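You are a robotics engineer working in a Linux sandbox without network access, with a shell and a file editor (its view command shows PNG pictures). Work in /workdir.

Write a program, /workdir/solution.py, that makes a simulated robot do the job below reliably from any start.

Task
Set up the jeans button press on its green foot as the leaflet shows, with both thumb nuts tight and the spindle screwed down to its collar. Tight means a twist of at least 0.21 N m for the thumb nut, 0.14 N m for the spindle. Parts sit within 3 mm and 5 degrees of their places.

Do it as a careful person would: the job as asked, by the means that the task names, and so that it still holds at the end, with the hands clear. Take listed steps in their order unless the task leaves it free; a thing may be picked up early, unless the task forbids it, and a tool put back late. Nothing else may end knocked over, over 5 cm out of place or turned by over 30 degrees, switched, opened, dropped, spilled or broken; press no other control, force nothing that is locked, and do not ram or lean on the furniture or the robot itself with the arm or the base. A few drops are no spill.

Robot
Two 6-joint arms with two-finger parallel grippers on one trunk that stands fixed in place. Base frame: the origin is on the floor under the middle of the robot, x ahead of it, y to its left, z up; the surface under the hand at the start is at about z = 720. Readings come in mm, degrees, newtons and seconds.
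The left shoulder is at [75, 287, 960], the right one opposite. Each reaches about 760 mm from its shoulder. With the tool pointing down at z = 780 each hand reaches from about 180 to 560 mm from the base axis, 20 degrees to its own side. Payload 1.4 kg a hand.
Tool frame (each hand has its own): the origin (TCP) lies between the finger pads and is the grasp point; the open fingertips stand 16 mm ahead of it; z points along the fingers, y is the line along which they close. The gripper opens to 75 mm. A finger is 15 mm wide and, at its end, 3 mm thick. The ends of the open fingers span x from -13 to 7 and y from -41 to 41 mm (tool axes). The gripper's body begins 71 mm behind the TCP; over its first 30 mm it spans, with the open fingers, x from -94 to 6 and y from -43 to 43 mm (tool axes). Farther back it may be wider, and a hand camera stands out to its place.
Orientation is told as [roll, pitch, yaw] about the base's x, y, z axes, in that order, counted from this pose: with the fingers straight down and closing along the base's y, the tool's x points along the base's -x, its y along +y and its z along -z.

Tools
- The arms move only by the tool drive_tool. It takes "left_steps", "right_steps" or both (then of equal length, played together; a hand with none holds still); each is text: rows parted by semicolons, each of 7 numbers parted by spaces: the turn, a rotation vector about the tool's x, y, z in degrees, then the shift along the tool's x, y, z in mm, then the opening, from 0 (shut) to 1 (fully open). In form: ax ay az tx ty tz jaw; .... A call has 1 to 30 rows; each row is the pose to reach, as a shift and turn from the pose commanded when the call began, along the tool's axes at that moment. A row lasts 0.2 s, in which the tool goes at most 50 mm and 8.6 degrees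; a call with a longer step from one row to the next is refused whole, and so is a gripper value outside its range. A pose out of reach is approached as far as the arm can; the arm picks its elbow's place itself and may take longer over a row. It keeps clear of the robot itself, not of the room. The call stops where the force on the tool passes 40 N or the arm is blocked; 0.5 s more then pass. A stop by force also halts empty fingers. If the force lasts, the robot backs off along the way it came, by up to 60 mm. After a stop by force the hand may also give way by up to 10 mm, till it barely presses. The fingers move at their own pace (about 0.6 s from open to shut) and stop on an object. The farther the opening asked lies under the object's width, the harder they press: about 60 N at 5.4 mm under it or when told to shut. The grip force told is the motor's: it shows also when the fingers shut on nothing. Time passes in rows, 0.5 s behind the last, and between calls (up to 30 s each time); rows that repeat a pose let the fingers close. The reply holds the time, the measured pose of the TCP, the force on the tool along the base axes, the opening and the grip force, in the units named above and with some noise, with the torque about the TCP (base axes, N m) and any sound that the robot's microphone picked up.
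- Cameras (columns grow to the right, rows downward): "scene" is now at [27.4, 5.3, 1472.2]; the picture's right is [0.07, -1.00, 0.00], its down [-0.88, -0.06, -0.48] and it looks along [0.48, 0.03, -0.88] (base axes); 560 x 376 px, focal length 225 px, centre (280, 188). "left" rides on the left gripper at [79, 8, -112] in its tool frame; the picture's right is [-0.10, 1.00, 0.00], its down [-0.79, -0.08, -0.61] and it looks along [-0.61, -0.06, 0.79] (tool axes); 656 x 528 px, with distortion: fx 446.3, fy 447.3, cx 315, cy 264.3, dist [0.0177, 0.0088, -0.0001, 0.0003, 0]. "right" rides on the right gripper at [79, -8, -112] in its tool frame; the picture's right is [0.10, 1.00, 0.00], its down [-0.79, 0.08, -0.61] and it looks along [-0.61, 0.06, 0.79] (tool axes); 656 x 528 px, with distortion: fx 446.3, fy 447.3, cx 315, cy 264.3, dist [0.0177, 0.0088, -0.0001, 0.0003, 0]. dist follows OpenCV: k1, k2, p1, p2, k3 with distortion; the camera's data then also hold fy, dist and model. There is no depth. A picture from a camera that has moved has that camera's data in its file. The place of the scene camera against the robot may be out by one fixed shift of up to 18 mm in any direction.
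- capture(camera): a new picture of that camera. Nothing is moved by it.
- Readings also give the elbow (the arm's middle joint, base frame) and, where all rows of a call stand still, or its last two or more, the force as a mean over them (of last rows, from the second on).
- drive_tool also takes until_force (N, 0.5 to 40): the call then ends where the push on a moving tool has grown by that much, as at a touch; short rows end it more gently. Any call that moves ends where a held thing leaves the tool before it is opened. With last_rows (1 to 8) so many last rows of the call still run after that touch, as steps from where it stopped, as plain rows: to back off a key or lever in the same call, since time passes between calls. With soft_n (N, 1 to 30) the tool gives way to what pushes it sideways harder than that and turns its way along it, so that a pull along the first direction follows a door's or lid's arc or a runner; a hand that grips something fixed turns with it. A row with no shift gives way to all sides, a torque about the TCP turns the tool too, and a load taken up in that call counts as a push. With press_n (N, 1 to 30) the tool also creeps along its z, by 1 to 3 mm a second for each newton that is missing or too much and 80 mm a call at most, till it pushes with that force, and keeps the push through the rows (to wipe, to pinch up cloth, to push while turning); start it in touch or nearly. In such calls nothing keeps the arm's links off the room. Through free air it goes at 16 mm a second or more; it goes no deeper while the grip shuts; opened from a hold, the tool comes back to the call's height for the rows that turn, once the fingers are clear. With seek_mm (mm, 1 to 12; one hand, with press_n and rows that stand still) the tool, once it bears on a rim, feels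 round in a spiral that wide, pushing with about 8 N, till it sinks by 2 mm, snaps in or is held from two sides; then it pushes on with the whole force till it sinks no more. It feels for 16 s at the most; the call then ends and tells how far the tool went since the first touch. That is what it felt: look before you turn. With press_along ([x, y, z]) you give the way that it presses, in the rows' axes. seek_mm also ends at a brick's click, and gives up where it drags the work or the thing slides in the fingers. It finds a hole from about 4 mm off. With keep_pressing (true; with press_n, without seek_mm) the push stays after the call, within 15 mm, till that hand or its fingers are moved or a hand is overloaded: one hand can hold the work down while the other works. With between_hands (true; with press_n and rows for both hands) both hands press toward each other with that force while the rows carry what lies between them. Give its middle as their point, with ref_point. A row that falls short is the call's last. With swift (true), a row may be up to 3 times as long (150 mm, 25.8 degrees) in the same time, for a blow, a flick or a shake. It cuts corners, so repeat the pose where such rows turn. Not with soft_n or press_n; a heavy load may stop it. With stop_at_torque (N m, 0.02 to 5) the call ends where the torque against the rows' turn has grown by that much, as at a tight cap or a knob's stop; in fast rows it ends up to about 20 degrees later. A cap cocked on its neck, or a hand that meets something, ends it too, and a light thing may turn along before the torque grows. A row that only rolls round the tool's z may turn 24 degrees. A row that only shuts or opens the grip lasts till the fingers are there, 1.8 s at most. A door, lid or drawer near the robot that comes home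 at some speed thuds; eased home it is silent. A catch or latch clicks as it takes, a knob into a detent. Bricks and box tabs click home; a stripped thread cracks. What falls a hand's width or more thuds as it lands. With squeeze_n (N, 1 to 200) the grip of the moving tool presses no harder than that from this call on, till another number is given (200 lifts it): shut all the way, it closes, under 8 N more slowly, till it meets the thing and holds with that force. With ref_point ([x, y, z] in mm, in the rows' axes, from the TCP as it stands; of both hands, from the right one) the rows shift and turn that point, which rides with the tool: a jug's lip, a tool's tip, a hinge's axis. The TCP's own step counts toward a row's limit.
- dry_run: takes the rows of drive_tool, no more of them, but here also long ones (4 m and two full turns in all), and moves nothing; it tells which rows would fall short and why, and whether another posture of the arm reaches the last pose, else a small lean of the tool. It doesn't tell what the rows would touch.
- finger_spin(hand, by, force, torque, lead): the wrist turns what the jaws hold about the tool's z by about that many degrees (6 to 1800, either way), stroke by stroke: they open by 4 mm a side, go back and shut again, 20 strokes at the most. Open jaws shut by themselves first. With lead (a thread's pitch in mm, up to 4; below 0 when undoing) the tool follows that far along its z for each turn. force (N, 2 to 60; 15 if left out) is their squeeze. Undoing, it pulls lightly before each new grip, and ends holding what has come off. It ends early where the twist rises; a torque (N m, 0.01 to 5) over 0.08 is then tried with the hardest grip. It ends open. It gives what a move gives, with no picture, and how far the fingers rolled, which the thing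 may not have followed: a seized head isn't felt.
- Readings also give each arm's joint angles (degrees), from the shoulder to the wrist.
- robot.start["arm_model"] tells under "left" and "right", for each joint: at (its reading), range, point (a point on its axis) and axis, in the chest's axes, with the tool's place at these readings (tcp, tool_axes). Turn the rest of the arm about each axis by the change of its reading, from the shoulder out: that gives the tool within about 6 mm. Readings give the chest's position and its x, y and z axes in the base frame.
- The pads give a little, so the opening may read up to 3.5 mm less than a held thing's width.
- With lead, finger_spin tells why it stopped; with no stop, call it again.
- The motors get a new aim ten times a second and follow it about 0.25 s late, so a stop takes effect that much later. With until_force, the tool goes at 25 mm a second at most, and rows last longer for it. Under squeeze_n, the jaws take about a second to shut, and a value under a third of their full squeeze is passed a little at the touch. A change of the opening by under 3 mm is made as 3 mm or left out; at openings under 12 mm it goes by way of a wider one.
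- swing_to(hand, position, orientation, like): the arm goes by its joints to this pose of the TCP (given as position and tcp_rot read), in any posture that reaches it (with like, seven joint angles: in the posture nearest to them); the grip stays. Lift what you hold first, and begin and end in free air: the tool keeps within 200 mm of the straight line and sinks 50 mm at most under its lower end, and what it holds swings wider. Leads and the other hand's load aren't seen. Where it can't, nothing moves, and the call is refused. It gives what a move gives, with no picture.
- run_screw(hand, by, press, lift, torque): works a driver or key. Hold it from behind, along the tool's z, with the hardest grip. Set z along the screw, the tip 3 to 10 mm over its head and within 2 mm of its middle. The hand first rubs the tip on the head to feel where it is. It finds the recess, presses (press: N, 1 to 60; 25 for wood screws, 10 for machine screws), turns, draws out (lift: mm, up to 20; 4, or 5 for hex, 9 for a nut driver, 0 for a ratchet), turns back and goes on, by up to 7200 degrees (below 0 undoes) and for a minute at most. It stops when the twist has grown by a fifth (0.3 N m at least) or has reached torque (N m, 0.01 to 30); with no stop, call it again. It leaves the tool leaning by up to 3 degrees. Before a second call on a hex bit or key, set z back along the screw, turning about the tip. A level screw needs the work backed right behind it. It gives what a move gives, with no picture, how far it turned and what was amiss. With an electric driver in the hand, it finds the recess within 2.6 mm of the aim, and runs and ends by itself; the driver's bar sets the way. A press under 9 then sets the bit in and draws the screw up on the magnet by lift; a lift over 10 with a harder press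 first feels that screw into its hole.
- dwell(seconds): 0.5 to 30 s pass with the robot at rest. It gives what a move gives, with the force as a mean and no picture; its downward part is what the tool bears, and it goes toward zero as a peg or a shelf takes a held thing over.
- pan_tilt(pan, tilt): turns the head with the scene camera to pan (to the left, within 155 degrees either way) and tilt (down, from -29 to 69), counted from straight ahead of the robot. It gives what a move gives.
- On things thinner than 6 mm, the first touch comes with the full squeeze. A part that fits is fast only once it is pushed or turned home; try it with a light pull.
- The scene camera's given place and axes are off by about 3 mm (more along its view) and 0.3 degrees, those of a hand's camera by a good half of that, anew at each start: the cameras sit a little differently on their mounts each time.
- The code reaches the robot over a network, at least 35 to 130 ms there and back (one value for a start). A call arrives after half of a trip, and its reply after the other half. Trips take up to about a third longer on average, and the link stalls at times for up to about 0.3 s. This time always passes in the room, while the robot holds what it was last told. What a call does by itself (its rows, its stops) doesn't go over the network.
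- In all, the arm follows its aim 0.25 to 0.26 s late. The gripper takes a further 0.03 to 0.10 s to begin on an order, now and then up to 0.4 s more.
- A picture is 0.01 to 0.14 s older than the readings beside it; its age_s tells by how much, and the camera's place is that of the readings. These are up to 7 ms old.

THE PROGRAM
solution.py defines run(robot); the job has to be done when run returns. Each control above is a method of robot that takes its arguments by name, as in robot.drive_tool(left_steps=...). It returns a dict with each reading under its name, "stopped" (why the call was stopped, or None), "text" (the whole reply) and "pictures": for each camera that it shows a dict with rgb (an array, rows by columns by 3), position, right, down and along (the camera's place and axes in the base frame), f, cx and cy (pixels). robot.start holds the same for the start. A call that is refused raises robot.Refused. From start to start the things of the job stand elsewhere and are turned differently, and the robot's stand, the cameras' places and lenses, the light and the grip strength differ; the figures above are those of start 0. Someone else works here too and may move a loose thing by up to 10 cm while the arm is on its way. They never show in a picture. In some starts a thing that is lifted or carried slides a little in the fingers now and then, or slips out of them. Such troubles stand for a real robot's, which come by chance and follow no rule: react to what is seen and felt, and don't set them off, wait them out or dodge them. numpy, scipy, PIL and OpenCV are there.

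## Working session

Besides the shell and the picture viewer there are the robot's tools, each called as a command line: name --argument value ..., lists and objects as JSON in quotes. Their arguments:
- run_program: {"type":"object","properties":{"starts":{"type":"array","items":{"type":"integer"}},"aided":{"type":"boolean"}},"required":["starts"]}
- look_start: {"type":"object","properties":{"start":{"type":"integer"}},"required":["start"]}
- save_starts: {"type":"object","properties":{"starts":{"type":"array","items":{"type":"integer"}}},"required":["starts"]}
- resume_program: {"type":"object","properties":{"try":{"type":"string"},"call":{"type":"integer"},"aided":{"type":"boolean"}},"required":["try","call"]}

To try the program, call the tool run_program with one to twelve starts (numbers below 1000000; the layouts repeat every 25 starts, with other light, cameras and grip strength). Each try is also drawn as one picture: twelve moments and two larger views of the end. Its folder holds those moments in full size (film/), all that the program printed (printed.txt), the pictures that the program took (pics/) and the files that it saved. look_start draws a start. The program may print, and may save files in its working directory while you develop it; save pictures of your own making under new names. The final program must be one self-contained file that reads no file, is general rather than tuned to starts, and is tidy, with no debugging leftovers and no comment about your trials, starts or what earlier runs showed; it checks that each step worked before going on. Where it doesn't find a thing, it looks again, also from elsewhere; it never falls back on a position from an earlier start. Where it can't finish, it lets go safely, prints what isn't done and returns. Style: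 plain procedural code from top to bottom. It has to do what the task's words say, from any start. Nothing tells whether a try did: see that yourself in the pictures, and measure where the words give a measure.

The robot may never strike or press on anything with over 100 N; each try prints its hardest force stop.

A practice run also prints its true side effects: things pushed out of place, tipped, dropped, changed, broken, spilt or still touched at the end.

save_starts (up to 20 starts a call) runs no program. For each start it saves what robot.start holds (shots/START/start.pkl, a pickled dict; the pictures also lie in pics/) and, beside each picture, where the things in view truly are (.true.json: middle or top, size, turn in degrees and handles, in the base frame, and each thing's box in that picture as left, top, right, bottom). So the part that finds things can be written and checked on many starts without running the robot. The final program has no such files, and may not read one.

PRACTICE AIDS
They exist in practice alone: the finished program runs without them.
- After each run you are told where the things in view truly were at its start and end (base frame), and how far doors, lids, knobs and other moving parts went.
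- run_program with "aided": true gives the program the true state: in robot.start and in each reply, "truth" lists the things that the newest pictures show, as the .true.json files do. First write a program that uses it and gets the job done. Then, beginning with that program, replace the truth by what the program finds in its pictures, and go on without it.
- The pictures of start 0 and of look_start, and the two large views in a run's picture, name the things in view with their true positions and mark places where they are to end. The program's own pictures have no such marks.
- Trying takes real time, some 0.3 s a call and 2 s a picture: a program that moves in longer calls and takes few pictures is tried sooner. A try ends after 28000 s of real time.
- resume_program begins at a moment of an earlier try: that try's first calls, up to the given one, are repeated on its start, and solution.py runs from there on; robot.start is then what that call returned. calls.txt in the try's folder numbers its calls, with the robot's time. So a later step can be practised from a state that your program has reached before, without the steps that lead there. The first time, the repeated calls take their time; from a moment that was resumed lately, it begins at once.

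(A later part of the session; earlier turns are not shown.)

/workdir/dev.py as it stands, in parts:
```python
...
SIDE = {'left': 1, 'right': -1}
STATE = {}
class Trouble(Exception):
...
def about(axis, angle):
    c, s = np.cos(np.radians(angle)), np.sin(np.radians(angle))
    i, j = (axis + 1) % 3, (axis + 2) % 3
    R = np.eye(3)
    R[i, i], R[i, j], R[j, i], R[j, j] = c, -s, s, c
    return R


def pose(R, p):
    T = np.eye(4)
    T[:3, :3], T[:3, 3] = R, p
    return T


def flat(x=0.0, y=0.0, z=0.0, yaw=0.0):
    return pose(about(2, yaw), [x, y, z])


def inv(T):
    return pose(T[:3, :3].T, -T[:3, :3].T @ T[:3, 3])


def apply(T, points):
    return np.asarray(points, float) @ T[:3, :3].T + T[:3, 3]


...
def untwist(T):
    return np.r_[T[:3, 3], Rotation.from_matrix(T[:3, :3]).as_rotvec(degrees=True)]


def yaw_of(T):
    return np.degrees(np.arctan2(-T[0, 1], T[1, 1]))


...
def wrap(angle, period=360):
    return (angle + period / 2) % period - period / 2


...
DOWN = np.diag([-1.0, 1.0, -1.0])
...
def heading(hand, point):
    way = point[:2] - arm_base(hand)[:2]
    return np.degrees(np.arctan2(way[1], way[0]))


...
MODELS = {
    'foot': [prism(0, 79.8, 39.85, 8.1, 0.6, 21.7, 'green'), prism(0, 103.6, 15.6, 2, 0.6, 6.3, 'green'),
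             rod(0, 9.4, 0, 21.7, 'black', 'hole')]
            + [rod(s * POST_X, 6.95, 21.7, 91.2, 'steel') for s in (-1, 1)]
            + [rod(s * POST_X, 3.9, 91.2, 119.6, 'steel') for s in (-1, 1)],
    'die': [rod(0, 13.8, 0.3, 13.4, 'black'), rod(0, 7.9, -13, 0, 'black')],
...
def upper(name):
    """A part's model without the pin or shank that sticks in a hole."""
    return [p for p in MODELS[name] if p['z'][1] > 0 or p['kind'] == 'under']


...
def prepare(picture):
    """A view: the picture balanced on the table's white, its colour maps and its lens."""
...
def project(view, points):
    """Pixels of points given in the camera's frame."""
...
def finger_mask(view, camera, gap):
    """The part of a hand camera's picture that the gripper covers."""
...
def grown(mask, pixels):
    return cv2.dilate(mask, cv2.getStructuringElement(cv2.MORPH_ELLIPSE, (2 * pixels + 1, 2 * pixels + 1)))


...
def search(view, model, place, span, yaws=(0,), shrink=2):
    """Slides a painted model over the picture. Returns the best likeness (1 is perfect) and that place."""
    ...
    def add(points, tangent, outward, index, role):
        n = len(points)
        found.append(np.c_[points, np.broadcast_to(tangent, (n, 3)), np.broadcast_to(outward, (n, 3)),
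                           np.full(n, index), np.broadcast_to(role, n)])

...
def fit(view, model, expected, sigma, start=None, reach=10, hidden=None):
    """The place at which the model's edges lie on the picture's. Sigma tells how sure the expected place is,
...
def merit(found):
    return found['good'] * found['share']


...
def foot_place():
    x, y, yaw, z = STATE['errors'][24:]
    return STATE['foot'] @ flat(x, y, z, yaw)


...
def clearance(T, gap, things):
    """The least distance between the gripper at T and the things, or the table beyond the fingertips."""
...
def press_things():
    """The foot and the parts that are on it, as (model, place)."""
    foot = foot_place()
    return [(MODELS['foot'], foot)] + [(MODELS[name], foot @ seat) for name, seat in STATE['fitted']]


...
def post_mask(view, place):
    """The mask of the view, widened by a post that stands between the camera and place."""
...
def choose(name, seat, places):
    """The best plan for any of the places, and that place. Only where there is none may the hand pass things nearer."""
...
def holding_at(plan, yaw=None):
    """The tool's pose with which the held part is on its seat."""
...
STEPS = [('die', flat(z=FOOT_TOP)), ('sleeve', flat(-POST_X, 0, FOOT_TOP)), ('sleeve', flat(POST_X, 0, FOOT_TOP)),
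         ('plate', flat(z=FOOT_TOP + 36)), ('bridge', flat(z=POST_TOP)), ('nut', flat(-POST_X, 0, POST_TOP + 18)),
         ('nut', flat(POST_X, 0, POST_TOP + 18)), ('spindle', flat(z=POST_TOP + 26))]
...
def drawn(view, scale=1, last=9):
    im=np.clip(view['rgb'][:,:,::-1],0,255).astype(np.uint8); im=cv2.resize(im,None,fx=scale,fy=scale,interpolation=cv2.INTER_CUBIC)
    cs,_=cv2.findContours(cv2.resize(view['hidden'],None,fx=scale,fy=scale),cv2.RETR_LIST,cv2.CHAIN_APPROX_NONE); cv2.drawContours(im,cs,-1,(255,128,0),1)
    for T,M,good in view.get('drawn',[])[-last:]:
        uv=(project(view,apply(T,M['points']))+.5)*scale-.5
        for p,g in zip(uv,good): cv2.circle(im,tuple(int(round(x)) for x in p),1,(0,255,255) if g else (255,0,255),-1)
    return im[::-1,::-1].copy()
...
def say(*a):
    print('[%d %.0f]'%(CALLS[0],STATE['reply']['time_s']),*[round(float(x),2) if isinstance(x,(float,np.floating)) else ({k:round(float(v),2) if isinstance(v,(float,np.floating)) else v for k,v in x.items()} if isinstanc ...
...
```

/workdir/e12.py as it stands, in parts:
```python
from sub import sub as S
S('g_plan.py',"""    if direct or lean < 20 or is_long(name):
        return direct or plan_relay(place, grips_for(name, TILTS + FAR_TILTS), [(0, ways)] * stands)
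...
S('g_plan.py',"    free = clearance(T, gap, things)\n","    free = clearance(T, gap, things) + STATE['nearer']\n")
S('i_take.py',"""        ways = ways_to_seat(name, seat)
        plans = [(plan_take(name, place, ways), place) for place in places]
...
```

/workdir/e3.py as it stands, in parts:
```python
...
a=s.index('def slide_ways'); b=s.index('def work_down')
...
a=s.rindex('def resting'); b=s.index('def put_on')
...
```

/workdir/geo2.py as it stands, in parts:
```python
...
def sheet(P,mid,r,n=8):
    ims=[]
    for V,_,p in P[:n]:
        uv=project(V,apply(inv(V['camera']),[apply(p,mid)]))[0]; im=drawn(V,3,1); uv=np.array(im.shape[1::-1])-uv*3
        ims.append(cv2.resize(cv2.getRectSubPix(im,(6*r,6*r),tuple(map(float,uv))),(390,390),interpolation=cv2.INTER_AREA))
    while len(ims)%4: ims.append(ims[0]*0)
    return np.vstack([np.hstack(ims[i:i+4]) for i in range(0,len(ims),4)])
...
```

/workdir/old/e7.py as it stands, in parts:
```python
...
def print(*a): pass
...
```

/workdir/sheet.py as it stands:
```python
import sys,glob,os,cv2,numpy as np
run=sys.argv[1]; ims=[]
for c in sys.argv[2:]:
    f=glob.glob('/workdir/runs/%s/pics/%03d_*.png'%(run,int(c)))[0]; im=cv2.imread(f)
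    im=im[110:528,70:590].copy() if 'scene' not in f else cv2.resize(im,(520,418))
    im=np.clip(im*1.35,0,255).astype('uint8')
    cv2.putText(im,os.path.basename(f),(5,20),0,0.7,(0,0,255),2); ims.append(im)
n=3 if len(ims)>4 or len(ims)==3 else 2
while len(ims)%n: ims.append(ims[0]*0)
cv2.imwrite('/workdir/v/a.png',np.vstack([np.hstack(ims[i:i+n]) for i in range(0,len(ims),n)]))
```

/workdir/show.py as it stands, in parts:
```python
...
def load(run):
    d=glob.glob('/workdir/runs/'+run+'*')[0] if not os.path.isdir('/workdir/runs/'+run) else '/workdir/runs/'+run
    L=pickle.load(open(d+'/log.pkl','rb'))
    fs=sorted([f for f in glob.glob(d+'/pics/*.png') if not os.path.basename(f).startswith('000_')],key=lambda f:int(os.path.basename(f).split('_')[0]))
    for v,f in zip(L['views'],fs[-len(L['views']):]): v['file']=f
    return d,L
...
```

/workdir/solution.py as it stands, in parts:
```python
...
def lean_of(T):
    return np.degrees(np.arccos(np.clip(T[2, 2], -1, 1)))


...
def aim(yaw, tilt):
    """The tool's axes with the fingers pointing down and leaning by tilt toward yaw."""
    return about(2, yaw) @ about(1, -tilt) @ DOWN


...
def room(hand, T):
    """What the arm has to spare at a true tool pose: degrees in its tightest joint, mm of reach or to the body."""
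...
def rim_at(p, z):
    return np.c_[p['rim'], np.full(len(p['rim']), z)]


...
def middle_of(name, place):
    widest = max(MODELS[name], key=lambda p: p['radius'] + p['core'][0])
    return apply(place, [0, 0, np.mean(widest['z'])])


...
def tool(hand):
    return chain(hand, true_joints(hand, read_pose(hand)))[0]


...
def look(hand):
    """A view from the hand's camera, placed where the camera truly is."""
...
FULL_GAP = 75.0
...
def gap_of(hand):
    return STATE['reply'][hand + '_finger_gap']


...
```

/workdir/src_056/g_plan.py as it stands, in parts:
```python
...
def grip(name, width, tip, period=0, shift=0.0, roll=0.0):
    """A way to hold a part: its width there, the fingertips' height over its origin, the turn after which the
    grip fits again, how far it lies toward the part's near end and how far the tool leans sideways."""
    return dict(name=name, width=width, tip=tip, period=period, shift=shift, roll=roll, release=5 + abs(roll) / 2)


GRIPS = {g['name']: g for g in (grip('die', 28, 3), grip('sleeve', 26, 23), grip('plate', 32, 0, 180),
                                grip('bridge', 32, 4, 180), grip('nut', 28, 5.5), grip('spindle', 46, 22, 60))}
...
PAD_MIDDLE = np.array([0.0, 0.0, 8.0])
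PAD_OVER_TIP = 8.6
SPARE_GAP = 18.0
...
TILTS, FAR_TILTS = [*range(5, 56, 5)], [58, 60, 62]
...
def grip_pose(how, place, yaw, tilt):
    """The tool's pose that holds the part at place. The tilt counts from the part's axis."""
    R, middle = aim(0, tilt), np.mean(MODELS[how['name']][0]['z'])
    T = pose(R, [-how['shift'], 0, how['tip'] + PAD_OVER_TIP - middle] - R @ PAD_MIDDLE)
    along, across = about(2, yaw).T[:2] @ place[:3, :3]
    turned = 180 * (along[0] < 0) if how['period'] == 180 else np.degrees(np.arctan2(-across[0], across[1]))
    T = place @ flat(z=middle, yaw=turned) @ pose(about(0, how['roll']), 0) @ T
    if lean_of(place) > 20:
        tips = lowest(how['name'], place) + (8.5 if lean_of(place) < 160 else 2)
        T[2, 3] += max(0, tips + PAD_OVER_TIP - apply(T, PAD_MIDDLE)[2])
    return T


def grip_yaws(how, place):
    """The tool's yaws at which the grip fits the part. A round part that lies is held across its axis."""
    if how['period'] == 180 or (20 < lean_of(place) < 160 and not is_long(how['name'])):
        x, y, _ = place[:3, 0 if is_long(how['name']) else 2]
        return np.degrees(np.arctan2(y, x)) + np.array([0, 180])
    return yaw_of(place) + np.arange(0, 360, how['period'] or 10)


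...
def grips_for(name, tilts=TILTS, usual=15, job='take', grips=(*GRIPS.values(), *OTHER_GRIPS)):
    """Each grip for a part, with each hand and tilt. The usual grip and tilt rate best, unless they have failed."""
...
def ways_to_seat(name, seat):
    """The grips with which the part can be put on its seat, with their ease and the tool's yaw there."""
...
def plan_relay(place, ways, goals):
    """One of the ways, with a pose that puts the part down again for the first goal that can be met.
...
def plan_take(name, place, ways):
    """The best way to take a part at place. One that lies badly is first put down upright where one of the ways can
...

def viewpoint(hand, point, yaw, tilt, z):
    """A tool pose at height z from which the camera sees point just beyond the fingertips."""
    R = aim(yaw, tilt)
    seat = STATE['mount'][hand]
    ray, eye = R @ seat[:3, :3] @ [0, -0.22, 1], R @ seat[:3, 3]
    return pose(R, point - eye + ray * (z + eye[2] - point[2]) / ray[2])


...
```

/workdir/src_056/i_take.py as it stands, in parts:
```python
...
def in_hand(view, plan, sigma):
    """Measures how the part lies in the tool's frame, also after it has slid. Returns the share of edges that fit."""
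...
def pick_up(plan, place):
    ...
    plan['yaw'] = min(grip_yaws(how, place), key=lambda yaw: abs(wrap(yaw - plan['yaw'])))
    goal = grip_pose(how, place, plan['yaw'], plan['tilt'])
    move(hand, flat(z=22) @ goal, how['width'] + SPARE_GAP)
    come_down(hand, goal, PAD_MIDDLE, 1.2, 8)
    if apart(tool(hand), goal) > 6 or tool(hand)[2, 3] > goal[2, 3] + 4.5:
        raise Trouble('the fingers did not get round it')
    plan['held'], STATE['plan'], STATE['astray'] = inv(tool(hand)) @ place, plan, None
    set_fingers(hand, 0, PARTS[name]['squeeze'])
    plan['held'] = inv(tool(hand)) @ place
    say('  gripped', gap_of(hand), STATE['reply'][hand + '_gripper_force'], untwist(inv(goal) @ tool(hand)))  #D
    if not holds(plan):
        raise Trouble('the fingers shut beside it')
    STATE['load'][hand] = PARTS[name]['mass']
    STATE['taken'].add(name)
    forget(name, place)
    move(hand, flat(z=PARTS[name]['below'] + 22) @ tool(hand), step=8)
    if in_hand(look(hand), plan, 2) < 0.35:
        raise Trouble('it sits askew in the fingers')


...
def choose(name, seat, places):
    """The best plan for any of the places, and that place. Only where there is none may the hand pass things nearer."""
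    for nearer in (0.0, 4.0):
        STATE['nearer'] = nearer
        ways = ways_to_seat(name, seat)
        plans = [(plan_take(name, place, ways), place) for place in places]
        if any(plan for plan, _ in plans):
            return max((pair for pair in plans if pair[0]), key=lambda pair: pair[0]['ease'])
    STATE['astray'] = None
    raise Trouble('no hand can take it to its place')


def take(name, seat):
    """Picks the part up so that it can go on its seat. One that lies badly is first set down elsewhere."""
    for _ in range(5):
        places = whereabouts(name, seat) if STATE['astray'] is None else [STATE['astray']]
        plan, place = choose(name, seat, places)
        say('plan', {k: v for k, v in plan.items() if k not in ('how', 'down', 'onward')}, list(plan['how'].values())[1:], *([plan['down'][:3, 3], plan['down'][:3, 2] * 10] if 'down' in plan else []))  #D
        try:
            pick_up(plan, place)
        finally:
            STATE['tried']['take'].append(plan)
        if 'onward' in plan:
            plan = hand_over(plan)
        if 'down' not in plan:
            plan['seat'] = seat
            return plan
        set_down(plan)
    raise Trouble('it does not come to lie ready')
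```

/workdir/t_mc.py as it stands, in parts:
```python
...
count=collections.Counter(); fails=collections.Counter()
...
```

```bash
cd /workdir && python3 build.py >/dev/null; cp final_056.py solution.py; cat runs/057_start314/pics/114_right.json | head -c 900; echo; grep -h "seen die" runs/049*/debug.txt runs/050*/debug.txt runs/054*/debug.txt | cut -c1-130; grep -h "TROUBLE die" runs/04[4-9]*/debug.txt runs/05*/debug.txt | cut -c1-150; grep -h "The die" runs/05[1267]*/printed.txt
```

```text
{"position": [421.8, -59.3, 908.6], "right": [0.7126, 0.7016, -0.0039], "down": [0.5566, -0.5618, 0.6121], "along": [0.4273, -0.4383, -0.7908], "f": 446.3, "cx": 315.0, "cy": 264.3, "fy": 447.3, "dist": [0.0177, 0.0088, -0.0001, 0.0003, 0], "model": "radial", "age_s": 0.046}
[82 118]   seen die 0.88 87 [-0.1  0.3  1.1 -1.1 -0.1 -0. ] TRUE [([417.0, 50.0, 742.0], -140.0, 0)]
[88 127]   seen die 0.88 88 [-0.1  0.3  0.8 -0.9 -0.  -0. ] TRUE [([472.0, -48.0, 742.0], 165.0, 0)]
[92 138]   seen die 0.92 92 [ 0.1  0.1  0.3 -1.7  0.1 -0. ] TRUE [([518.0, 50.0, 742.0], -32.0, 0)]
[88 134]   seen die 0.86 86 [-0.4  0.3  0.2 -1.7  0.1 -0. ] TRUE [([517.0, 50.0, 742.0], -21.0, 0)]
[85 118]   seen die 0.84 81 [-0.4 -0.6 -1.4 -0.1  0.1 -0. ] TRUE [([471.0, -118.0, 742.0], -155.0, 0)]
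[88 126]   seen die 0.76 76 [-0.3  0.1 -0.5  0.4 -0.1  0. ] TRUE [([517.0, 100.0, 742.0], -71.0, 0)]
[94 140]   seen die 0.82 81 [-0.2 -0.6 -0.7 -0.1 -0.  -0. ] TRUE [([468.0, 100.0, 742.0], -31.0, 0)]
[91 128]   seen die 0.84 84 [-0.   0.   0.2 -1.5 -0.  -0. ] TRUE [([518.0, 50.0, 742.0], -80.0, 0)]
[78 112]   seen die 0.9 90 [ 0.   0.2  0.7 -0.9  0.  -0. ] TRUE [([418.0, 100.0, 742.0], -100.0, 0)]
[80 114]   seen die 0.85 84 [ 0.2  0.5  1.3 -1.1 -0.3 -0. ] TRUE [([417.0, 50.0, 742.0], -149.0, 0)]
[78 113]   seen die 0.79 78 [-0.5  1.2  1.6 -1.   0.  -0. ] TRUE [([471.0, -47.0, 742.0], 175.0, 0)]
[87 124]   seen die 0.81 80 [ 0.1 -0.3 -1.8 -0.2  0.1 -0. ] TRUE [([472.0, -118.0, 742.0], 158.0, 0)]
[94 138]   seen die 0.87 86 [ 0.3  0.8  1.1 -1.   0.   0. ] TRUE [([417.0, 50.0, 742.0], -127.0, 0)]
[90 135]   seen die 0.92 92 [-0.1  0.2  0.2 -1.6 -0.  -0. ] TRUE [([467.0, 100.0, 742.0], -72.0, 0)]
[95 146]   seen die 0.75 76 [-0.2 -0.4 -0.5  0.8 -0.1  0. ] TRUE [([517.0, 50.0, 742.0], -90.0, 0)]
[80 111]   seen die 0.95 95 [ 0.4  0.5  0.7 -1.1  0.1 -0. ] TRUE [([467.0, 150.0, 742.0], -39.0, 0)]
[79 113]   seen die 0.89 89 [-0.5  0.4  0.5 -0.9 -0.2 -0. ] TRUE [([417.0, 50.0, 742.0], -129.0, 0)]
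[80 117]   seen die 0.91 90 [-0.5  0.6  0.6 -0.8  0.  -0. ] TRUE [([417.0, 49.0, 742.0], -140.0, 0)]
[97 139]   seen die 0.87 88 [-0.   0.   0.3 -1.5 -0.  -0. ] TRUE [([518.0, 50.0, 742.0], -11.0, 0)]
[87 123]   seen die 0.89 89 [ 0.2  0.1  0.2 -1.6  0.1  0. ] TRUE [([518.0, 100.0, 742.0], -80.0, 0)]
[95 138]   seen die 0.65 66 [-0.5 -0.8 -0.8  1.   0.4  0. ] TRUE [([418.0, 100.0, 742.0], -12.0, 0)]
[85 118]   seen die 0.89 89 [-0.3 -0.3  0.1 -1.6  0.1  0. ] TRUE [([517.0, 50.0, 742.0], -20.0, 0)]
[90 133]   seen die 0.92 92 [ 0.2 -0.   0.2 -1.5  0.1 -0. ] TRUE [([417.0, 50.0, 742.0], -74.0, 0)]
[79 112]   seen die 0.88 87 [-0.2  0.4  0.7 -0.9  0.1 -0. ] TRUE [([467.0, 50.0, 742.0], -140.0, 0)]
[84 118]   seen die 0.9 89 [-0.5  0.5  0.4 -0.8 -0.2 -0. ] TRUE [([417.0, 50.0, 742.0], -127.0, 0)]
[95 136]   seen die 0.89 89 [-0.4 -0.   0.1 -1.5  0.1 -0. ] TRUE [([517.0, 50.0, 742.0], -10.0, 0)]
[93 134]   seen die 0.9 91 [-0.1  0.3  0.1 -1.8  0.3  0. ] TRUE [([517.0, 100.0, 742.0], -70.0, 0)]
[98 138]   seen die 0.76 77 [-0.3  0.4  0.1 -1.5 -0.4 -0. ] TRUE [([517.0, 49.0, 742.0], -79.0, 0)]
[80 113]   seen die 0.83 82 [-0.2  0.5  1.5 -1.1 -0.1 -0. ] TRUE [([417.0, 50.0, 742.0], -150.0, 0)]
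[96 146]   seen die 0.68 69 [ 0.3 -0.5 -0.2 -0.6  0.1 -0. ] TRUE [([467.0, 100.0, 742.0], -71.0, 0)]
[90 135]   seen die 0.67 68 [-0.  -0.2  1.3  0.8 -0.  -0. ] TRUE [([517.0, 50.0, 742.0], -21.0, 0)]
[78 116]   seen die 0.86 85 [ 0.1  1.   1.9 -1.2 -0.1 -0. ] TRUE [([472.0, -118.0, 742.0], 156.0, 0)]
[92 134] TROUBLE die it is not to be seen in its place [([517.0, 50.0, 742.0], -89.0, 0), ([550.0, -213.0, 738.0], -78.0, 0)]
[81 119] TROUBLE die it is not to be seen in its place [([517.0, 50.0, 742.0], -30.0, 0), ([528.0, -239.0, 738.0], -78.0, 0)]
[65 104] TROUBLE die dropped [([437.0, -98.0, 787.0], -97.0, 0), ([431.0, -143.0, 738.0], -97.0, 0)]
[64 99] TROUBLE die dropped [([500.0, -77.0, 785.0], -76.0, 1), ([510.0, -121.0, 738.0], -75.0, 0)]
[107 196] TROUBLE die it is not where it was seen [([212.0, -90.0, 733.0], -18.0, 180), ([510.0, -121.0, 738.0], -75.0, 0)]
[125 234] TROUBLE die it is not where it was seen [([212.0, -90.0, 733.0], -18.0, 180), ([510.0, -121.0, 738.0], -75.0, 0)]
[147 283] TROUBLE die it is not where it was seen [([212.0, -90.0, 733.0], -18.0, 180), ([510.0, -121.0, 738.0], -75.0, 0)]
[165 320] TROUBLE die it is not where it was seen [([212.0, -90.0, 733.0], -18.0, 180), ([510.0, -121.0, 738.0], -75.0, 0)]
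[187 368] TROUBLE die it is not where it was seen [([212.0, -90.0, 733.0], -18.0, 180), ([510.0, -121.0, 738.0], -75.0, 0)]
[205 406] TROUBLE die it is not where it was seen [([212.0, -90.0, 733.0], -18.0, 180), ([510.0, -121.0, 738.0], -75.0, 0)]
[227 454] TROUBLE die it is not where it was seen [([212.0, -90.0, 733.0], -18.0, 180), ([510.0, -121.0, 738.0], -75.0, 0)]
[245 492] TROUBLE die it is not where it was seen [([212.0, -90.0, 733.0], -18.0, 180), ([510.0, -121.0, 738.0], -75.0, 0)]
[267 539] TROUBLE die it is not where it was seen [([212.0, -90.0, 733.0], -18.0, 180), ([510.0, -121.0, 738.0], -75.0, 0)]
[285 576] TROUBLE die it is not where it was seen [([212.0, -90.0, 733.0], -18.0, 180), ([510.0, -121.0, 738.0], -75.0, 0)]
[307 623] TROUBLE die it is not where it was seen [([212.0, -90.0, 733.0], -18.0, 180), ([510.0, -121.0, 738.0], -75.0, 0)]
[67 103] TROUBLE die dropped [([454.0, -129.0, 786.0], -128.0, 0), ([426.0, -165.0, 738.0], -128.0, 0)]
[170 308] TROUBLE die no hand can take it to its place [([426.0, -165.0, 738.0], -128.0, 0)]
[347 662] TROUBLE die it is nowhere to be seen [([426.0, -165.0, 738.0], -128.0, 0)]
[506 977] TROUBLE die it is nowhere to be seen [([426.0, -165.0, 738.0], -128.0, 0)]
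[678 1322] TROUBLE die it is nowhere to be seen [([426.0, -165.0, 738.0], -128.0, 0)]
[66 107] TROUBLE die dropped [([448.0, -44.0, 787.0], -81.0, 1), ([453.0, -87.0, 738.0], -81.0, 0)]
[249 504] TROUBLE die it is nowhere to be seen [([453.0, -87.0, 738.0], -81.0, 0)]
[453 950] TROUBLE die it is nowhere to be seen [([453.0, -87.0, 738.0], -81.0, 0)]
[655 1395] TROUBLE die it is nowhere to be seen [([453.0, -87.0, 738.0], -81.0, 0)]
[152 275] TROUBLE die it is not where it was seen [([385.0, 24.0, 733.0], -98.0, 68), ([549.0, -214.0, 738.0], -77.0, 0)]
[168 310] TROUBLE die it is not where it was seen [([385.0, 24.0, 733.0], -98.0, 68), ([549.0, -214.0, 738.0], -77.0, 0)]
[92 162] TROUBLE die the fingers did not get round it [([348.0, -54.0, 734.0], 126.0, 90), ([452.0, -88.0, 738.0], -81.0, 0)]
[147 265] TROUBLE die the left hand was stopped: stopped in row 5 (left hand): the held thing left the tool; the commanded pose is now the measured on
The die: it stands short of its place.
```

```bash
cd /workdir && cat > off.py <<'E'
"""Offline views from an unaided try's pictures, placed by a fit of the foot."""
from dev import *
import dev,json,glob
dev.say=lambda *a:None
def view_of(run,n,foot,gap,fitted=()):
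    f=glob.glob('/workdir/runs/%s/pics/%03d_*.png'%(run,n))[0]; J=json.load(open(f[:-3]+'json')); hand=f[:-4].split('_')[-1]
    V=prepare(dict(J,rgb=cv2.imread(f)[:,:,::-1]))
    s=SIDE[hand]; M=pose(np.array([[-.10*s,1,0],[-.79,-.08*s,-.61],[-.61,-.06*s,.79]]).T,[79,8*s,-112]); U,_,W=np.linalg.svd(M[:3,:3]); M[:3,:3]=U@W
    V['hidden']=grown(finger_mask(V,M,gap),9); V['hand']=hand
    best=None
    for yaws in ((0,),(-4,),(4,)):
        _,p=search(V,MODELS['foot'],foot,90,yaws,4); F=fit(V,MODELS['foot'],p,[30,30,30,8,8,8],reach=20)
        if best is None or merit(F)>merit(best): best=F
    V['camera']=foot@inv(best['place'])@V['camera']; V['tool']=V['camera']@inv(M); V['drawn']=[]; V['foot share']=best['share']
    return V
E
cat > t_die.py <<'E'
from off import *
foot=flat(472,-117.5,720,45); seat=foot@flat(z=22)
STATE.update(foot=foot,errors=np.zeros(28),fitted=[])
ims=[]
for n,gap in ((91,27),(103,27),(108,27),(114,33),(118,75)):
    V=view_of('057_start314',n,foot,gap)
    print(n,'foot',round(V['foot share'],2),'tool',untwist(inv(seat)@V['tool']@pose(DOWN,0)))
    H=post_mask(V,seat)
    for rise in (0,8,12.5):
        F=fit(V,upper('die'),seat@flat(z=rise),[1.5,1.5,4,2,2,.01],hidden=H); print('   upright',rise,round(F['share'],2),F['good'],untwist(inv(seat)@F['place']))
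    res=[]
    for yaw in range(0,360,45):
      for lean in (12,24):
        S=seat@flat(z=6)@pose(about(2,yaw)@about(0,lean)@about(2,-yaw),0)
        F=fit(V,MODELS['die'],S,[3,3,4,6,6,.01],hidden=H); res.append(F)
    res.sort(key=lambda F:-merit(F))
    for F in res[:2]: print('   free',round(F['share'],2),F['good'],untwist(inv(seat)@F['place']))
    V['drawn']=[]; fit(V,MODELS['die'],res[0]['place'],[3,3,4,6,6,.01],hidden=H); im=drawn(V,2); 
    c=(project(V,apply(inv(V['camera']),[seat[:3,3]+[0,0,10]]))[0]*2); c=(np.array(im.shape[1::-1])-c).astype(int)
    ims.append(cv2.getRectSubPix(im,(310,310),(float(c[0]),float(c[1]))))
cv2.imwrite('v/a.png',np.clip(np.hstack(ims)*1.4,0,255).astype('uint8'))
E
python3 t_die.py
```

```text
91 foot 0.67 tool [  0.2   2.6  42.7   1.1   0.9 -90.1]
   upright 0 0.2 16 [-0.7 -0.4  0.7  0.3 -0.3 -0. ]
   upright 8 0.47 31 [-0.7 -0.5  8.1 -0.2  0.1 -0. ]
   upright 12.5 0.25 15 [-0.6 -0.1 14.3  0.1 -0.3 -0. ]
   free 0.51 40 [ 0.3 -1.8  6.2  9.9  1.4 -0.1]
   free 0.49 41 [  0.9  -0.8   8.1  -3.3 -19.4   0.7]
103 foot 0.67 tool [  0.2   7.   35.2   5.6   5.7 -89.6]
   upright 0 0.33 19 [-0.4  0.4 -0.3 -0.4 -0.2 -0. ]
   upright 8 0.37 18 [-0.2 -0.6  9.5  0.2 -0.1  0. ]
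   upright 12.5 0.31 15 [-0.4  0.1 11.8 -0.1 -0.2  0. ]
   free 0.67 51 [ 1.7  3.   4.6 32.5  1.4 -0.3]
   free 0.53 31 [ 2.8 -0.6  2.6 -9.2 -9.1  0. ]
108 foot 0.63 tool [ -0.6   0.4  22.3   0.3   1.  -90.4]
   upright 0 0.66 35 [-0.4  0.6  2.2 -0.7 -0.1  0. ]
   upright 8 0.51 22 [-0.1 -1.  11.6 -0.1 -0.2  0. ]
   upright 12.5 0.52 22 [-0.2 -0.2 13.2 -0.  -0.2  0. ]
   free 0.56 33 [-1.4  0.6  2.8 -3.9  9.7  0.4]
   free 0.51 36 [ 1.2  0.4  3.3 31.3 -0.5  0.1]
114 foot 0.68 tool [  2.6  -1.1  54.4   0.8  -0.2 -90.4]
   upright 0 0.43 40 [ 0.4 -1.5  6.2  0.2  0.  -0. ]
   upright 8 0.5 46 [ 0.6 -0.7 11.9  0.6  0.5  0. ]
   upright 12.5 0.47 44 [ 0.6 -0.1 12.7  0.9  0.2 -0. ]
   free 0.58 62 [ 0.3 -1.1 10.8 20.8  0.2 -0. ]
   free 0.57 59 [ 0.6 -1.2  6.4  6.  -2.1 -0.3]
118 foot 0.7 tool [-65.2  20.2 150.7  -2.1 -10.2 -21.9]
   upright 0 0.5 32 [-0.7 -3.1  0.8  0.4 -0.2  0. ]
   upright 8 0.34 23 [-0.8 -0.9  6.8  0.1 -0.4  0. ]
   upright 12.5 0.29 22 [-0.6 -0.1  9.7  0.1 -0.3  0. ]
   free 0.68 48 [ -1.5  -2.3   5.3   9.1 -12.8   0.3]
   free 0.74 43 [ -1.4  -6.6   7.6  -8.  -12.4  -0.3]
```

View /workdir/v/a.png

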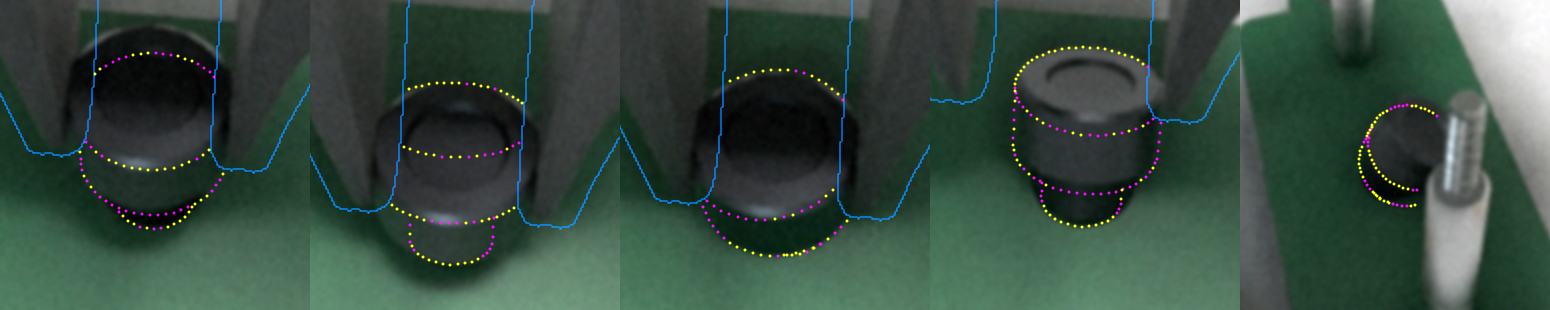

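```bash
cd /workdir && cp -r src src_057_before 2>/dev/null; cat mc0.txt mc1.txt | grep SUM | awk '{f[$2" "$3]+=$4; n[$2" "$3]+=$5} END{for(k in f) print k, f[k]"/"n[k]}' | sort | tr '\n' ';'; echo; ls -la mc*.txt; cat > t_cock.py <<'E'
from dev import *
import dev,glob,re,sys
dev.say=lambda *a:None
done=set()
for d in sorted(glob.glob('runs/049_start*')+glob.glob('runs/050_start*')):
    L=pickle.load(open(d+'/log.pkl','rb')); text=open(d+'/debug.txt').read()
    c=int(re.search(r'\[(\d+) \d+\] FITTED',text).group(1))
    STATE.clear(); STATE.update(pickle.loads(L['snaps'][c-4])); STATE['distance']=L['state']['distance']; STATE['clouds']={}
    key=tuple((foot_place()[:2,3]/25).round())
    if key in done: continue
    done.add(key)
    plan=STATE['plan']; T=holding_at(plan)
    print(d[-3:],foot_place()[:2,3].round(),plan['hand'],plan['tilt'],round(wrap(plan['seat_yaw']-yaw_of(foot_place()),180)),'clear',[round(min(clearance(flat(z=z)@T,28+g,press_things()) for z in (0,12,25)),1) for g in (5,8,11,14,18)],end=' ')
    STATE['plan']=None; STATE['tried']=dict(take=[],turn=[]); name,seat=STEPS[0]; out=''
    for yaw in range(0,360,30):
        R=about(2,yaw)@about(1,28); P=foot_place()@seat@pose(R,about(2,yaw)@[4.6,0,8])
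        try: p,_=choose(name,seat,[P]); out+='r' if 'down' in p else 'D'
        except Trouble: out+='-'
    try: p,_=choose(name,seat,[foot_place()@seat]); out+=' up '+('r' if 'down' in p else 'D')
    except Trouble: out+=' up -'
    print(out,flush=True)
E
timeout 550 python3 t_cock.py
```

```text
bridge 0 0/20;bridge 180 0/15;bridge 90 0/15;die 0 0/10;die 180 0/11;die 90 6/29;nut 0 1/36;nut 180 3/31;nut 90 7/29;plate 180 2/9;plate 60 4/23;plate 90 4/18;sleeve 0 2/47;sleeve 90 6/53;spindle 107 5/18;spindle 180 3/18;spindle 77 2/12;
-rw-r--r-- 1 agent agent 1393 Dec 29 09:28 mc0.txt
-rw-r--r-- 1 agent agent 1418 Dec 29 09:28 mc1.txt
-rw-r--r-- 1 agent agent 1239 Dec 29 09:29 mc2.txt
-rw-r--r-- 1 agent agent 1232 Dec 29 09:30 mc3.txt
102 [416.  50.] right 10 -90 clear [np.float64(1.2), np.float64(0.9), np.float64(-0.6), np.float64(-2.0), np.float64(-3.0)] DDrDrDDDDDDD up D
105 [474. -47.] right 20 -90 clear [np.float64(2.8), np.float64(1.6), np.float64(0.1), np.float64(-1.4), np.float64(-3.1)] DDDDDrDDrDDD up D
106 [506.  58.] left 50 -90 clear [np.float64(2.3), np.float64(2.3), np.float64(1.3), np.float64(-0.2), np.float64(-0.4)] DrrDDDDDDrDD up D
110 [514.  63.] left 50 -90 clear [np.float64(1.6), np.float64(1.6), np.float64(1.5), np.float64(1.5), np.float64(0.3)] DrrDrDDDDrDD up D
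114 [ 468. -108.] right 5 -90 clear [np.float64(0.7), np.float64(0.6), np.float64(0.5), np.float64(-1.0), np.float64(-2.5)] DDDDDrDrrDDD up D
118 [505.  90.] left 50 -90 clear [np.float64(1.9), np.float64(1.9), np.float64(1.9), np.float64(1.9), np.float64(1.9)] DrDDDDDDDrDD up D
119 [465.  89.] left 10 -90 clear [np.float64(0.6), np.float64(0.6), np.float64(0.6), np.float64(-0.7), np.float64(-2.2)] DrDDDDDDDDDD up D
120 [518.  57.] right 50 -90 clear [np.float64(2.9), np.float64(2.9), np.float64(2.9), np.float64(2.9), np.float64(2.0)] rrDDrDDDDrDD up D
121 [418.  89.] right 20 -90 clear [np.float64(-0.0), np.float64(-0.4), np.float64(-1.8), np.float64(-3.0), np.float64(-2.2)] DDrDrDDDDDDD up D
124 [ 472. -114.] right 5 -90 clear [np.float64(3.1), np.float64(1.6), np.float64(0.1), np.float64(-1.4), np.float64(-3.4)] DDDDDrDrDDDD up D
100 [406.  54.] right 10 -90 clear [np.float64(2.4), np.float64(1.9), np.float64(0.4), np.float64(-1.1), np.float64(-3.0)] DDrDrDDDDDDD up D
101 [456. 114.] left 50 -90 clear [np.float64(2.6), np.float64(2.6), np.float64(2.6), np.float64(2.6), np.float64(1.3)] DrDDDDDDDDDD up D
104 [460. 159.] left 20 -90 clear [np.float64(0.1), np.float64(0.1), np.float64(0.1), np.float64(-0.3), np.float64(-1.7)] DrDDDDDDDDDD up D
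108 [414.  67.] right 20 -90 clear [np.float64(1.1), np.float64(0.2), np.float64(-1.1), np.float64(-2.1), np.float64(-3.3)] DDrDrDDDDDDD up D
111 [515.  92.] left 50 -90 clear [np.float64(1.0), np.float64(1.0), np.float64(1.0), np.float64(1.0), np.float64(0.4)] DrDDDDDDDrDD up D
116 [480.  34.] right 20 -90 clear [np.float64(0.4), np.float64(0.4), np.float64(-0.1), np.float64(-1.6), np.float64(-3.5)] DrrDDDDDDrDD up D
```

```bash
cd /workdir && cat > t_rel.py <<'E'
from dev import *
import glob,re
for d in sorted(glob.glob('runs/049_start*')+glob.glob('runs/050_start*')+glob.glob('runs/054_start*')):
    L=pickle.load(open(d+'/log.pkl','rb')); text=open(d+'/debug.txt').read()
    c=int(re.search(r'\[(\d+) \d+\] FITTED',text).group(1))
    tr=[t for t in L['trace'] if t['call']<c][-4:]; T0=tr[0]['tool']; y=T0[:3,1]
    print(d[-3:],[(round(t['gap']),round(float((t['tool'][:3,3]-T0[:3,3])@y),1),round(float(t['tool'][2,3]-T0[2,3]))) for t in tr[1:]],end=' | ')
E
python3 t_rel.py
```

```text
102 [(27, -0.1, 1), (33, 1.4, 1), (33, 2.5, 21)] | 105 [(27, 0.8, 2), (33, 0.4, 1), (33, 1.8, 27)] | 106 [(27, -0.3, 2), (32, -1.6, 3), (32, -4.6, 30)] | 110 [(27, -1.1, 2), (33, -1.3, 2), (33, -2.0, 27)] | 114 [(27, 0.4, 1), (33, 0.6, 1), (33, 2.9, 25)] | 118 [(27, -0.6, 2), (32, -1.0, 2), (32, -2.9, 28)] | 119 [(26, 0.3, 1), (32, -0.7, 1), (32, -1.1, 24)] | 120 [(27, -0.4, 1), (34, 0.8, 1), (34, 1.5, 25)] | 121 [(27, -0.8, 1), (33, 1.4, 1), (33, 0.3, 20)] | 122 [(27, -0.1, 1), (33, -0.1, 1), (33, -0.6, 21)] | 123 [(27, 0.4, 1), (33, 0.2, 1), (33, 0.7, 23)] | 124 [(27, 0.6, 1), (33, 0.9, 1), (33, 2.3, 27)] | 100 [(27, 0.1, 2), (33, 0.5, 3), (33, 1.7, 28)] | 101 [(27, 0.0, 2), (32, 0.2, 2), (32, -0.7, 28)] | 103 [(27, -1.0, 3), (33, -0.6, 3), (33, 0.7, 26)] | 104 [(27, 0.7, 1), (33, 0.2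, 0), (33, -0.3, 25)] | 107 [(26, 0.8, 1), (33, -0.3, 1), (33, -0.3, 21)] | 108 [(27, 0.5, 1), (33, 0.6, 1), (33, -0.4, 23)] | 109 [(27, -0.6, 1), (33, -0.6, 1), (33, -0.3, 25)] | 111 [(27, -0.1, 1), (33, -0.6, 1), (33, -1.5, 27)] | 112 [(27, 0.1, 1), (33, 0.6, 2), (33, -1.9, 28)] | 113 [(27, 0.7, 1), (33, 0.5, 1), (33, -2.8, 24)] | 115 [(27, -0.2, 1), (33, -0.4, 1), (33, -2.1, 27)] | 116 [(27, -0.3, 1), (33, 1.9, 1), (33, 2.0, 23)] | 107 [(26, 0.6, 1), (33, 0.9, 1), (33, -0.5, 22)] | 109 [(26, -0.2, 2), (34, -1.4, 3), (34, -2.9, 28)] | 111 [(27, -0.1, 1), (33, -0.6, 2), (33, -1.7, 26)] | 120 [(27, 0.6, 2), (33, 1.0, 2), (33, 3.1, 24)] | 122 [(27, 0.6, 1), (33, 0.1, 1), (33, -0.4, 22)] | 201 [(27, 1.0, 2), (33, 0.8, 2), (33, -3.1, 30)] | 210 [(27, -1.1, 2), (33, -1.1, 3), (33, -2.3, 29)] | 224 [(27, 0.7, 1), (33, 0.4, 1), (33, 0.1, 23)] | 
```

```bash
cd /workdir
grep -hv SUM mc2.txt mc3.txt | sort -k2,3
```

```text
105 die 90 none0 [ 512. -305.] reach 452 near 7
115 die 90 none0 [477.  60.] reach 481 near 9
119 die 90 none0 [ 374. -151.] reach 348 near 3
120 die 90 none0 [621. -68.] reach 607 near 1
123 die 90 none0 [503. -98.] reach 487 near 4
124 die 90 none0 [383. -64.] reach 400 near 2
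113 nut 0 none0 [704.  49.] reach 691 near 124
103 nut 90 none0 [598.  20.] reach 607 near 12
104 nut 90 none0 [745. -68.] reach 723 near 256
105 nut 90 none0 [433.  -5.] reach 476 near 4
109 nut 90 none0 [670.  49.] reach 660 near 106
110 nut 90 none0 [630.  62.] reach 617 near 61
118 nut 90 none0 [451.  59.] reach 460 near 4
123 nut 90 none0 [609. -53.] reach 602 near 33
123 plate 180 none0 [766. -14.] reach 762 near 23
124 plate 180 none0 [668. -40.] reach 661 near 7
102 plate 60 none0 [560. 338.] reach 502 near 93
105 plate 60 loops [569. 130.] reach 537 near 6
106 plate 60 none0 [637. 187.] reach 588 near 7
112 plate 60 none0 [404. 494.] reach 394 near 15
114 plate 90 none0 [ 596. -152.] reach 556 near 31
120 plate 90 none0 [714. 355.] reach 657 near 13
224 plate 90 none0 [862. -11.] reach 852 near 25
224 plate 90 none0 [898. -73.] reach 868 near 56
124 sleeve 0 none0 [777.  50.] reach 759 near 57
224 sleeve 0 none0 [756.  39.] reach 743 near 50
103 sleeve 90 none0 [685. 381.] reach 630 near 119
110 sleeve 90 none0 [571.  38.] reach 574 near 0
113 sleeve 90 none0 [670. 229.] reach 614 near 75
116 sleeve 90 none0 [676.  92.] reach 650 near 78
124 sleeve 90 none0 [739.  -6.] reach 740 near 0
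124 sleeve 90 none0 [784.  94.] reach 753 near 92
101 spindle 107 none0 [ 677. -270.] reach 618 near 92
109 spindle 107 none0 [ 618. -272.] reach 559 near 76
110 spindle 107 none0 [584.  26.] reach 591 near 5
121 spindle 107 none0 [ 463. -139.] reach 434 near 3
224 spindle 107 none0 [ 324. -514.] reach 340 near 45
106 spindle 180 loops [ 673. -211.] reach 620 near 111
115 spindle 180 loops [ 629. -153.] reach 587 near 8
116 spindle 180 loops [ 505. -301.] reach 445 near 7
106 spindle 77 none0 [577.  -1.] reach 597 near 13
113 spindle 77 none0 [608.   3.] reach 624 near 20
```

```bash
cd /workdir && cat > e20.py <<'E'
def sub(f,a,b):
    t=open('src/'+f).read(); assert t.count(a)==1,(f,a,t.count(a)); open('src/'+f,'w').write(t.replace(a,b))
# pinch fallback
sub('g_plan.py','''    """The tool's pose that holds the part at place. The tilt counts from the part's axis."""
''','''    """The tool's pose that holds the part at place. The tilt counts from the part's axis."""
    if 'pinch' in how:
        return place @ how['pinch']
''')
sub('g_plan.py','''A round part that lies is held across its axis."""
''','''A round part that lies is held across its axis."""
    if 'pinch' in how:
        return [yaw_of(place @ how['pinch'])]
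''')
sub('g_plan.py','''def viewpoint(hand''','''def plan_pinch(name, place):
    """For a part that no grip fits: a way to pinch it from any side, low or at its top, and to put it down as it lies
    where it has more room. It may turn in the fingers as they shut."""
    points = apply(place, np.vstack([rim_at(p, z) for p in MODELS[name] for z in np.linspace(*p['z'], 12)]))
    middle, heights, ways = middle_of(name, place), points[:, 2], []
    usual = grips_for(name, TILTS + FAR_TILTS, grips=[GRIPS[name]])
    for way, swing, tips in product(usual, range(-120, 121, 15), (middle[2] - 5, heights.max() - 9)):
        R = aim(heading(way['hand'], middle) + swing, way['tilt'])
        T = pose(R, np.r_[middle[:2], tips + PAD_OVER_TIP] - R @ PAD_MIDDLE)
        x, y, z = apply(inv(T), points).T
        between, padded = (y[(x < 11) & (x > 0.82 * z - 22) & (heights > tips + above)] for above in (-2, 4))
        if len(padded) and np.ptp(between) < min(np.ptp(padded) + 3, FULL_GAP - SPARE_GAP):
            how = grip(name, np.ptp(between), tips - heights.min())
            how['pinch'] = inv(place) @ T @ flat(y=between.min() + how['width'] / 2)
            ways.append(dict(way, how=how, ease=way['ease'] * 20 / how['width']))
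    return plan_relay(place, ways, [(lean_of(place), [])])


def viewpoint(hand''')
sub('i_take.py','''    plan['held'] = inv(tool(hand)) @ place
    say('  gripped\'''','''    plan['held'] = inv(tool(hand)) @ place
    if 'pinch' in how:
        how['width'] = max(gap_of(hand) + 1, 12)
    say('  gripped\'''')
sub('i_take.py',"    if in_hand(look(hand), plan, 2) < 0.35:","    if in_hand(look(hand), plan, 2) < 0.35 and 'pinch' not in how:")
sub('i_take.py','''    for nearer in (0.0, 4.0):
        STATE['nearer'] = nearer
        ways = ways_to_seat(name, seat)
        plans = [(plan_take(name, place, ways), place) for place in places]
''','''    for fitting, nearer in product((True, False), (0.0, 4.0)):
        STATE['nearer'] = nearer
        planner = partial(plan_take, ways=ways_to_seat(name, seat)) if fitting else plan_pinch
        plans = [(planner(name, place), place) for place in places]
''')
sub('i_take.py',"list(plan['how'].values())[1:], *(","list(plan['how'].values())[1:7], 'PINCH' * ('pinch' in plan['how']), *(")
E
python3 e20.py && python3 build.py >/dev/null; cp final_056.py solution.py
sed -i 's/^import os; OLD=.*/import os; OLD=open("mc0.txt").read()+open("mc1.txt").read()/' t_mc.py
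grep -n "settle(name,plan" t_mc.py; history | tail -0; head -3 mc0.txt; grep -c . mc0.txt
(REDO=1 timeout 560 python3 t_mc.py 0 2 > mc4.txt 2>&1 &) ; REDO=1 timeout 560 python3 t_mc.py 1 2 > mc5.txt 2>&1; sleep 20; cat mc4.txt mc5.txt | grep -v SUM | sort -k2,3; cat mc4.txt mc5.txt | grep SUM | awk '{f+=$4;n+=$5}END{print f,n}'
```

```text
41:                T=grip_pose(plan['how'],P,plan['yaw'],plan['tilt']); P=settle(name,plan['down']@inv(T)@P)
102 plate 60 none0 [560. 338.] reach 502 near 93
106 plate 60 none0 [637. 187.] reach 588 near 7
106 spindle 180 none0 [ 673. -211.] reach 620 near 111
39
105 die 90 none0 [ 512. -305.] reach 452 near 7
113 nut 0 none0 [704.  49.] reach 691 near 124
123 plate 180 none0 [766. -14.] reach 762 near 23
105 plate 60 loops [569. 130.] reach 537 near 6
224 plate 90 none0 [862. -11.] reach 852 near 25
224 plate 90 none0 [898. -73.] reach 868 near 56
124 sleeve 0 none0 [777.  50.] reach 759 near 57
224 sleeve 0 none0 [756.  39.] reach 743 near 50
124 sleeve 90 none0 [739.  -6.] reach 740 near 0
124 sleeve 90 none0 [784.  94.] reach 753 near 92
110 spindle 107 none0 [584.  26.] reach 591 near 5
11 45
```

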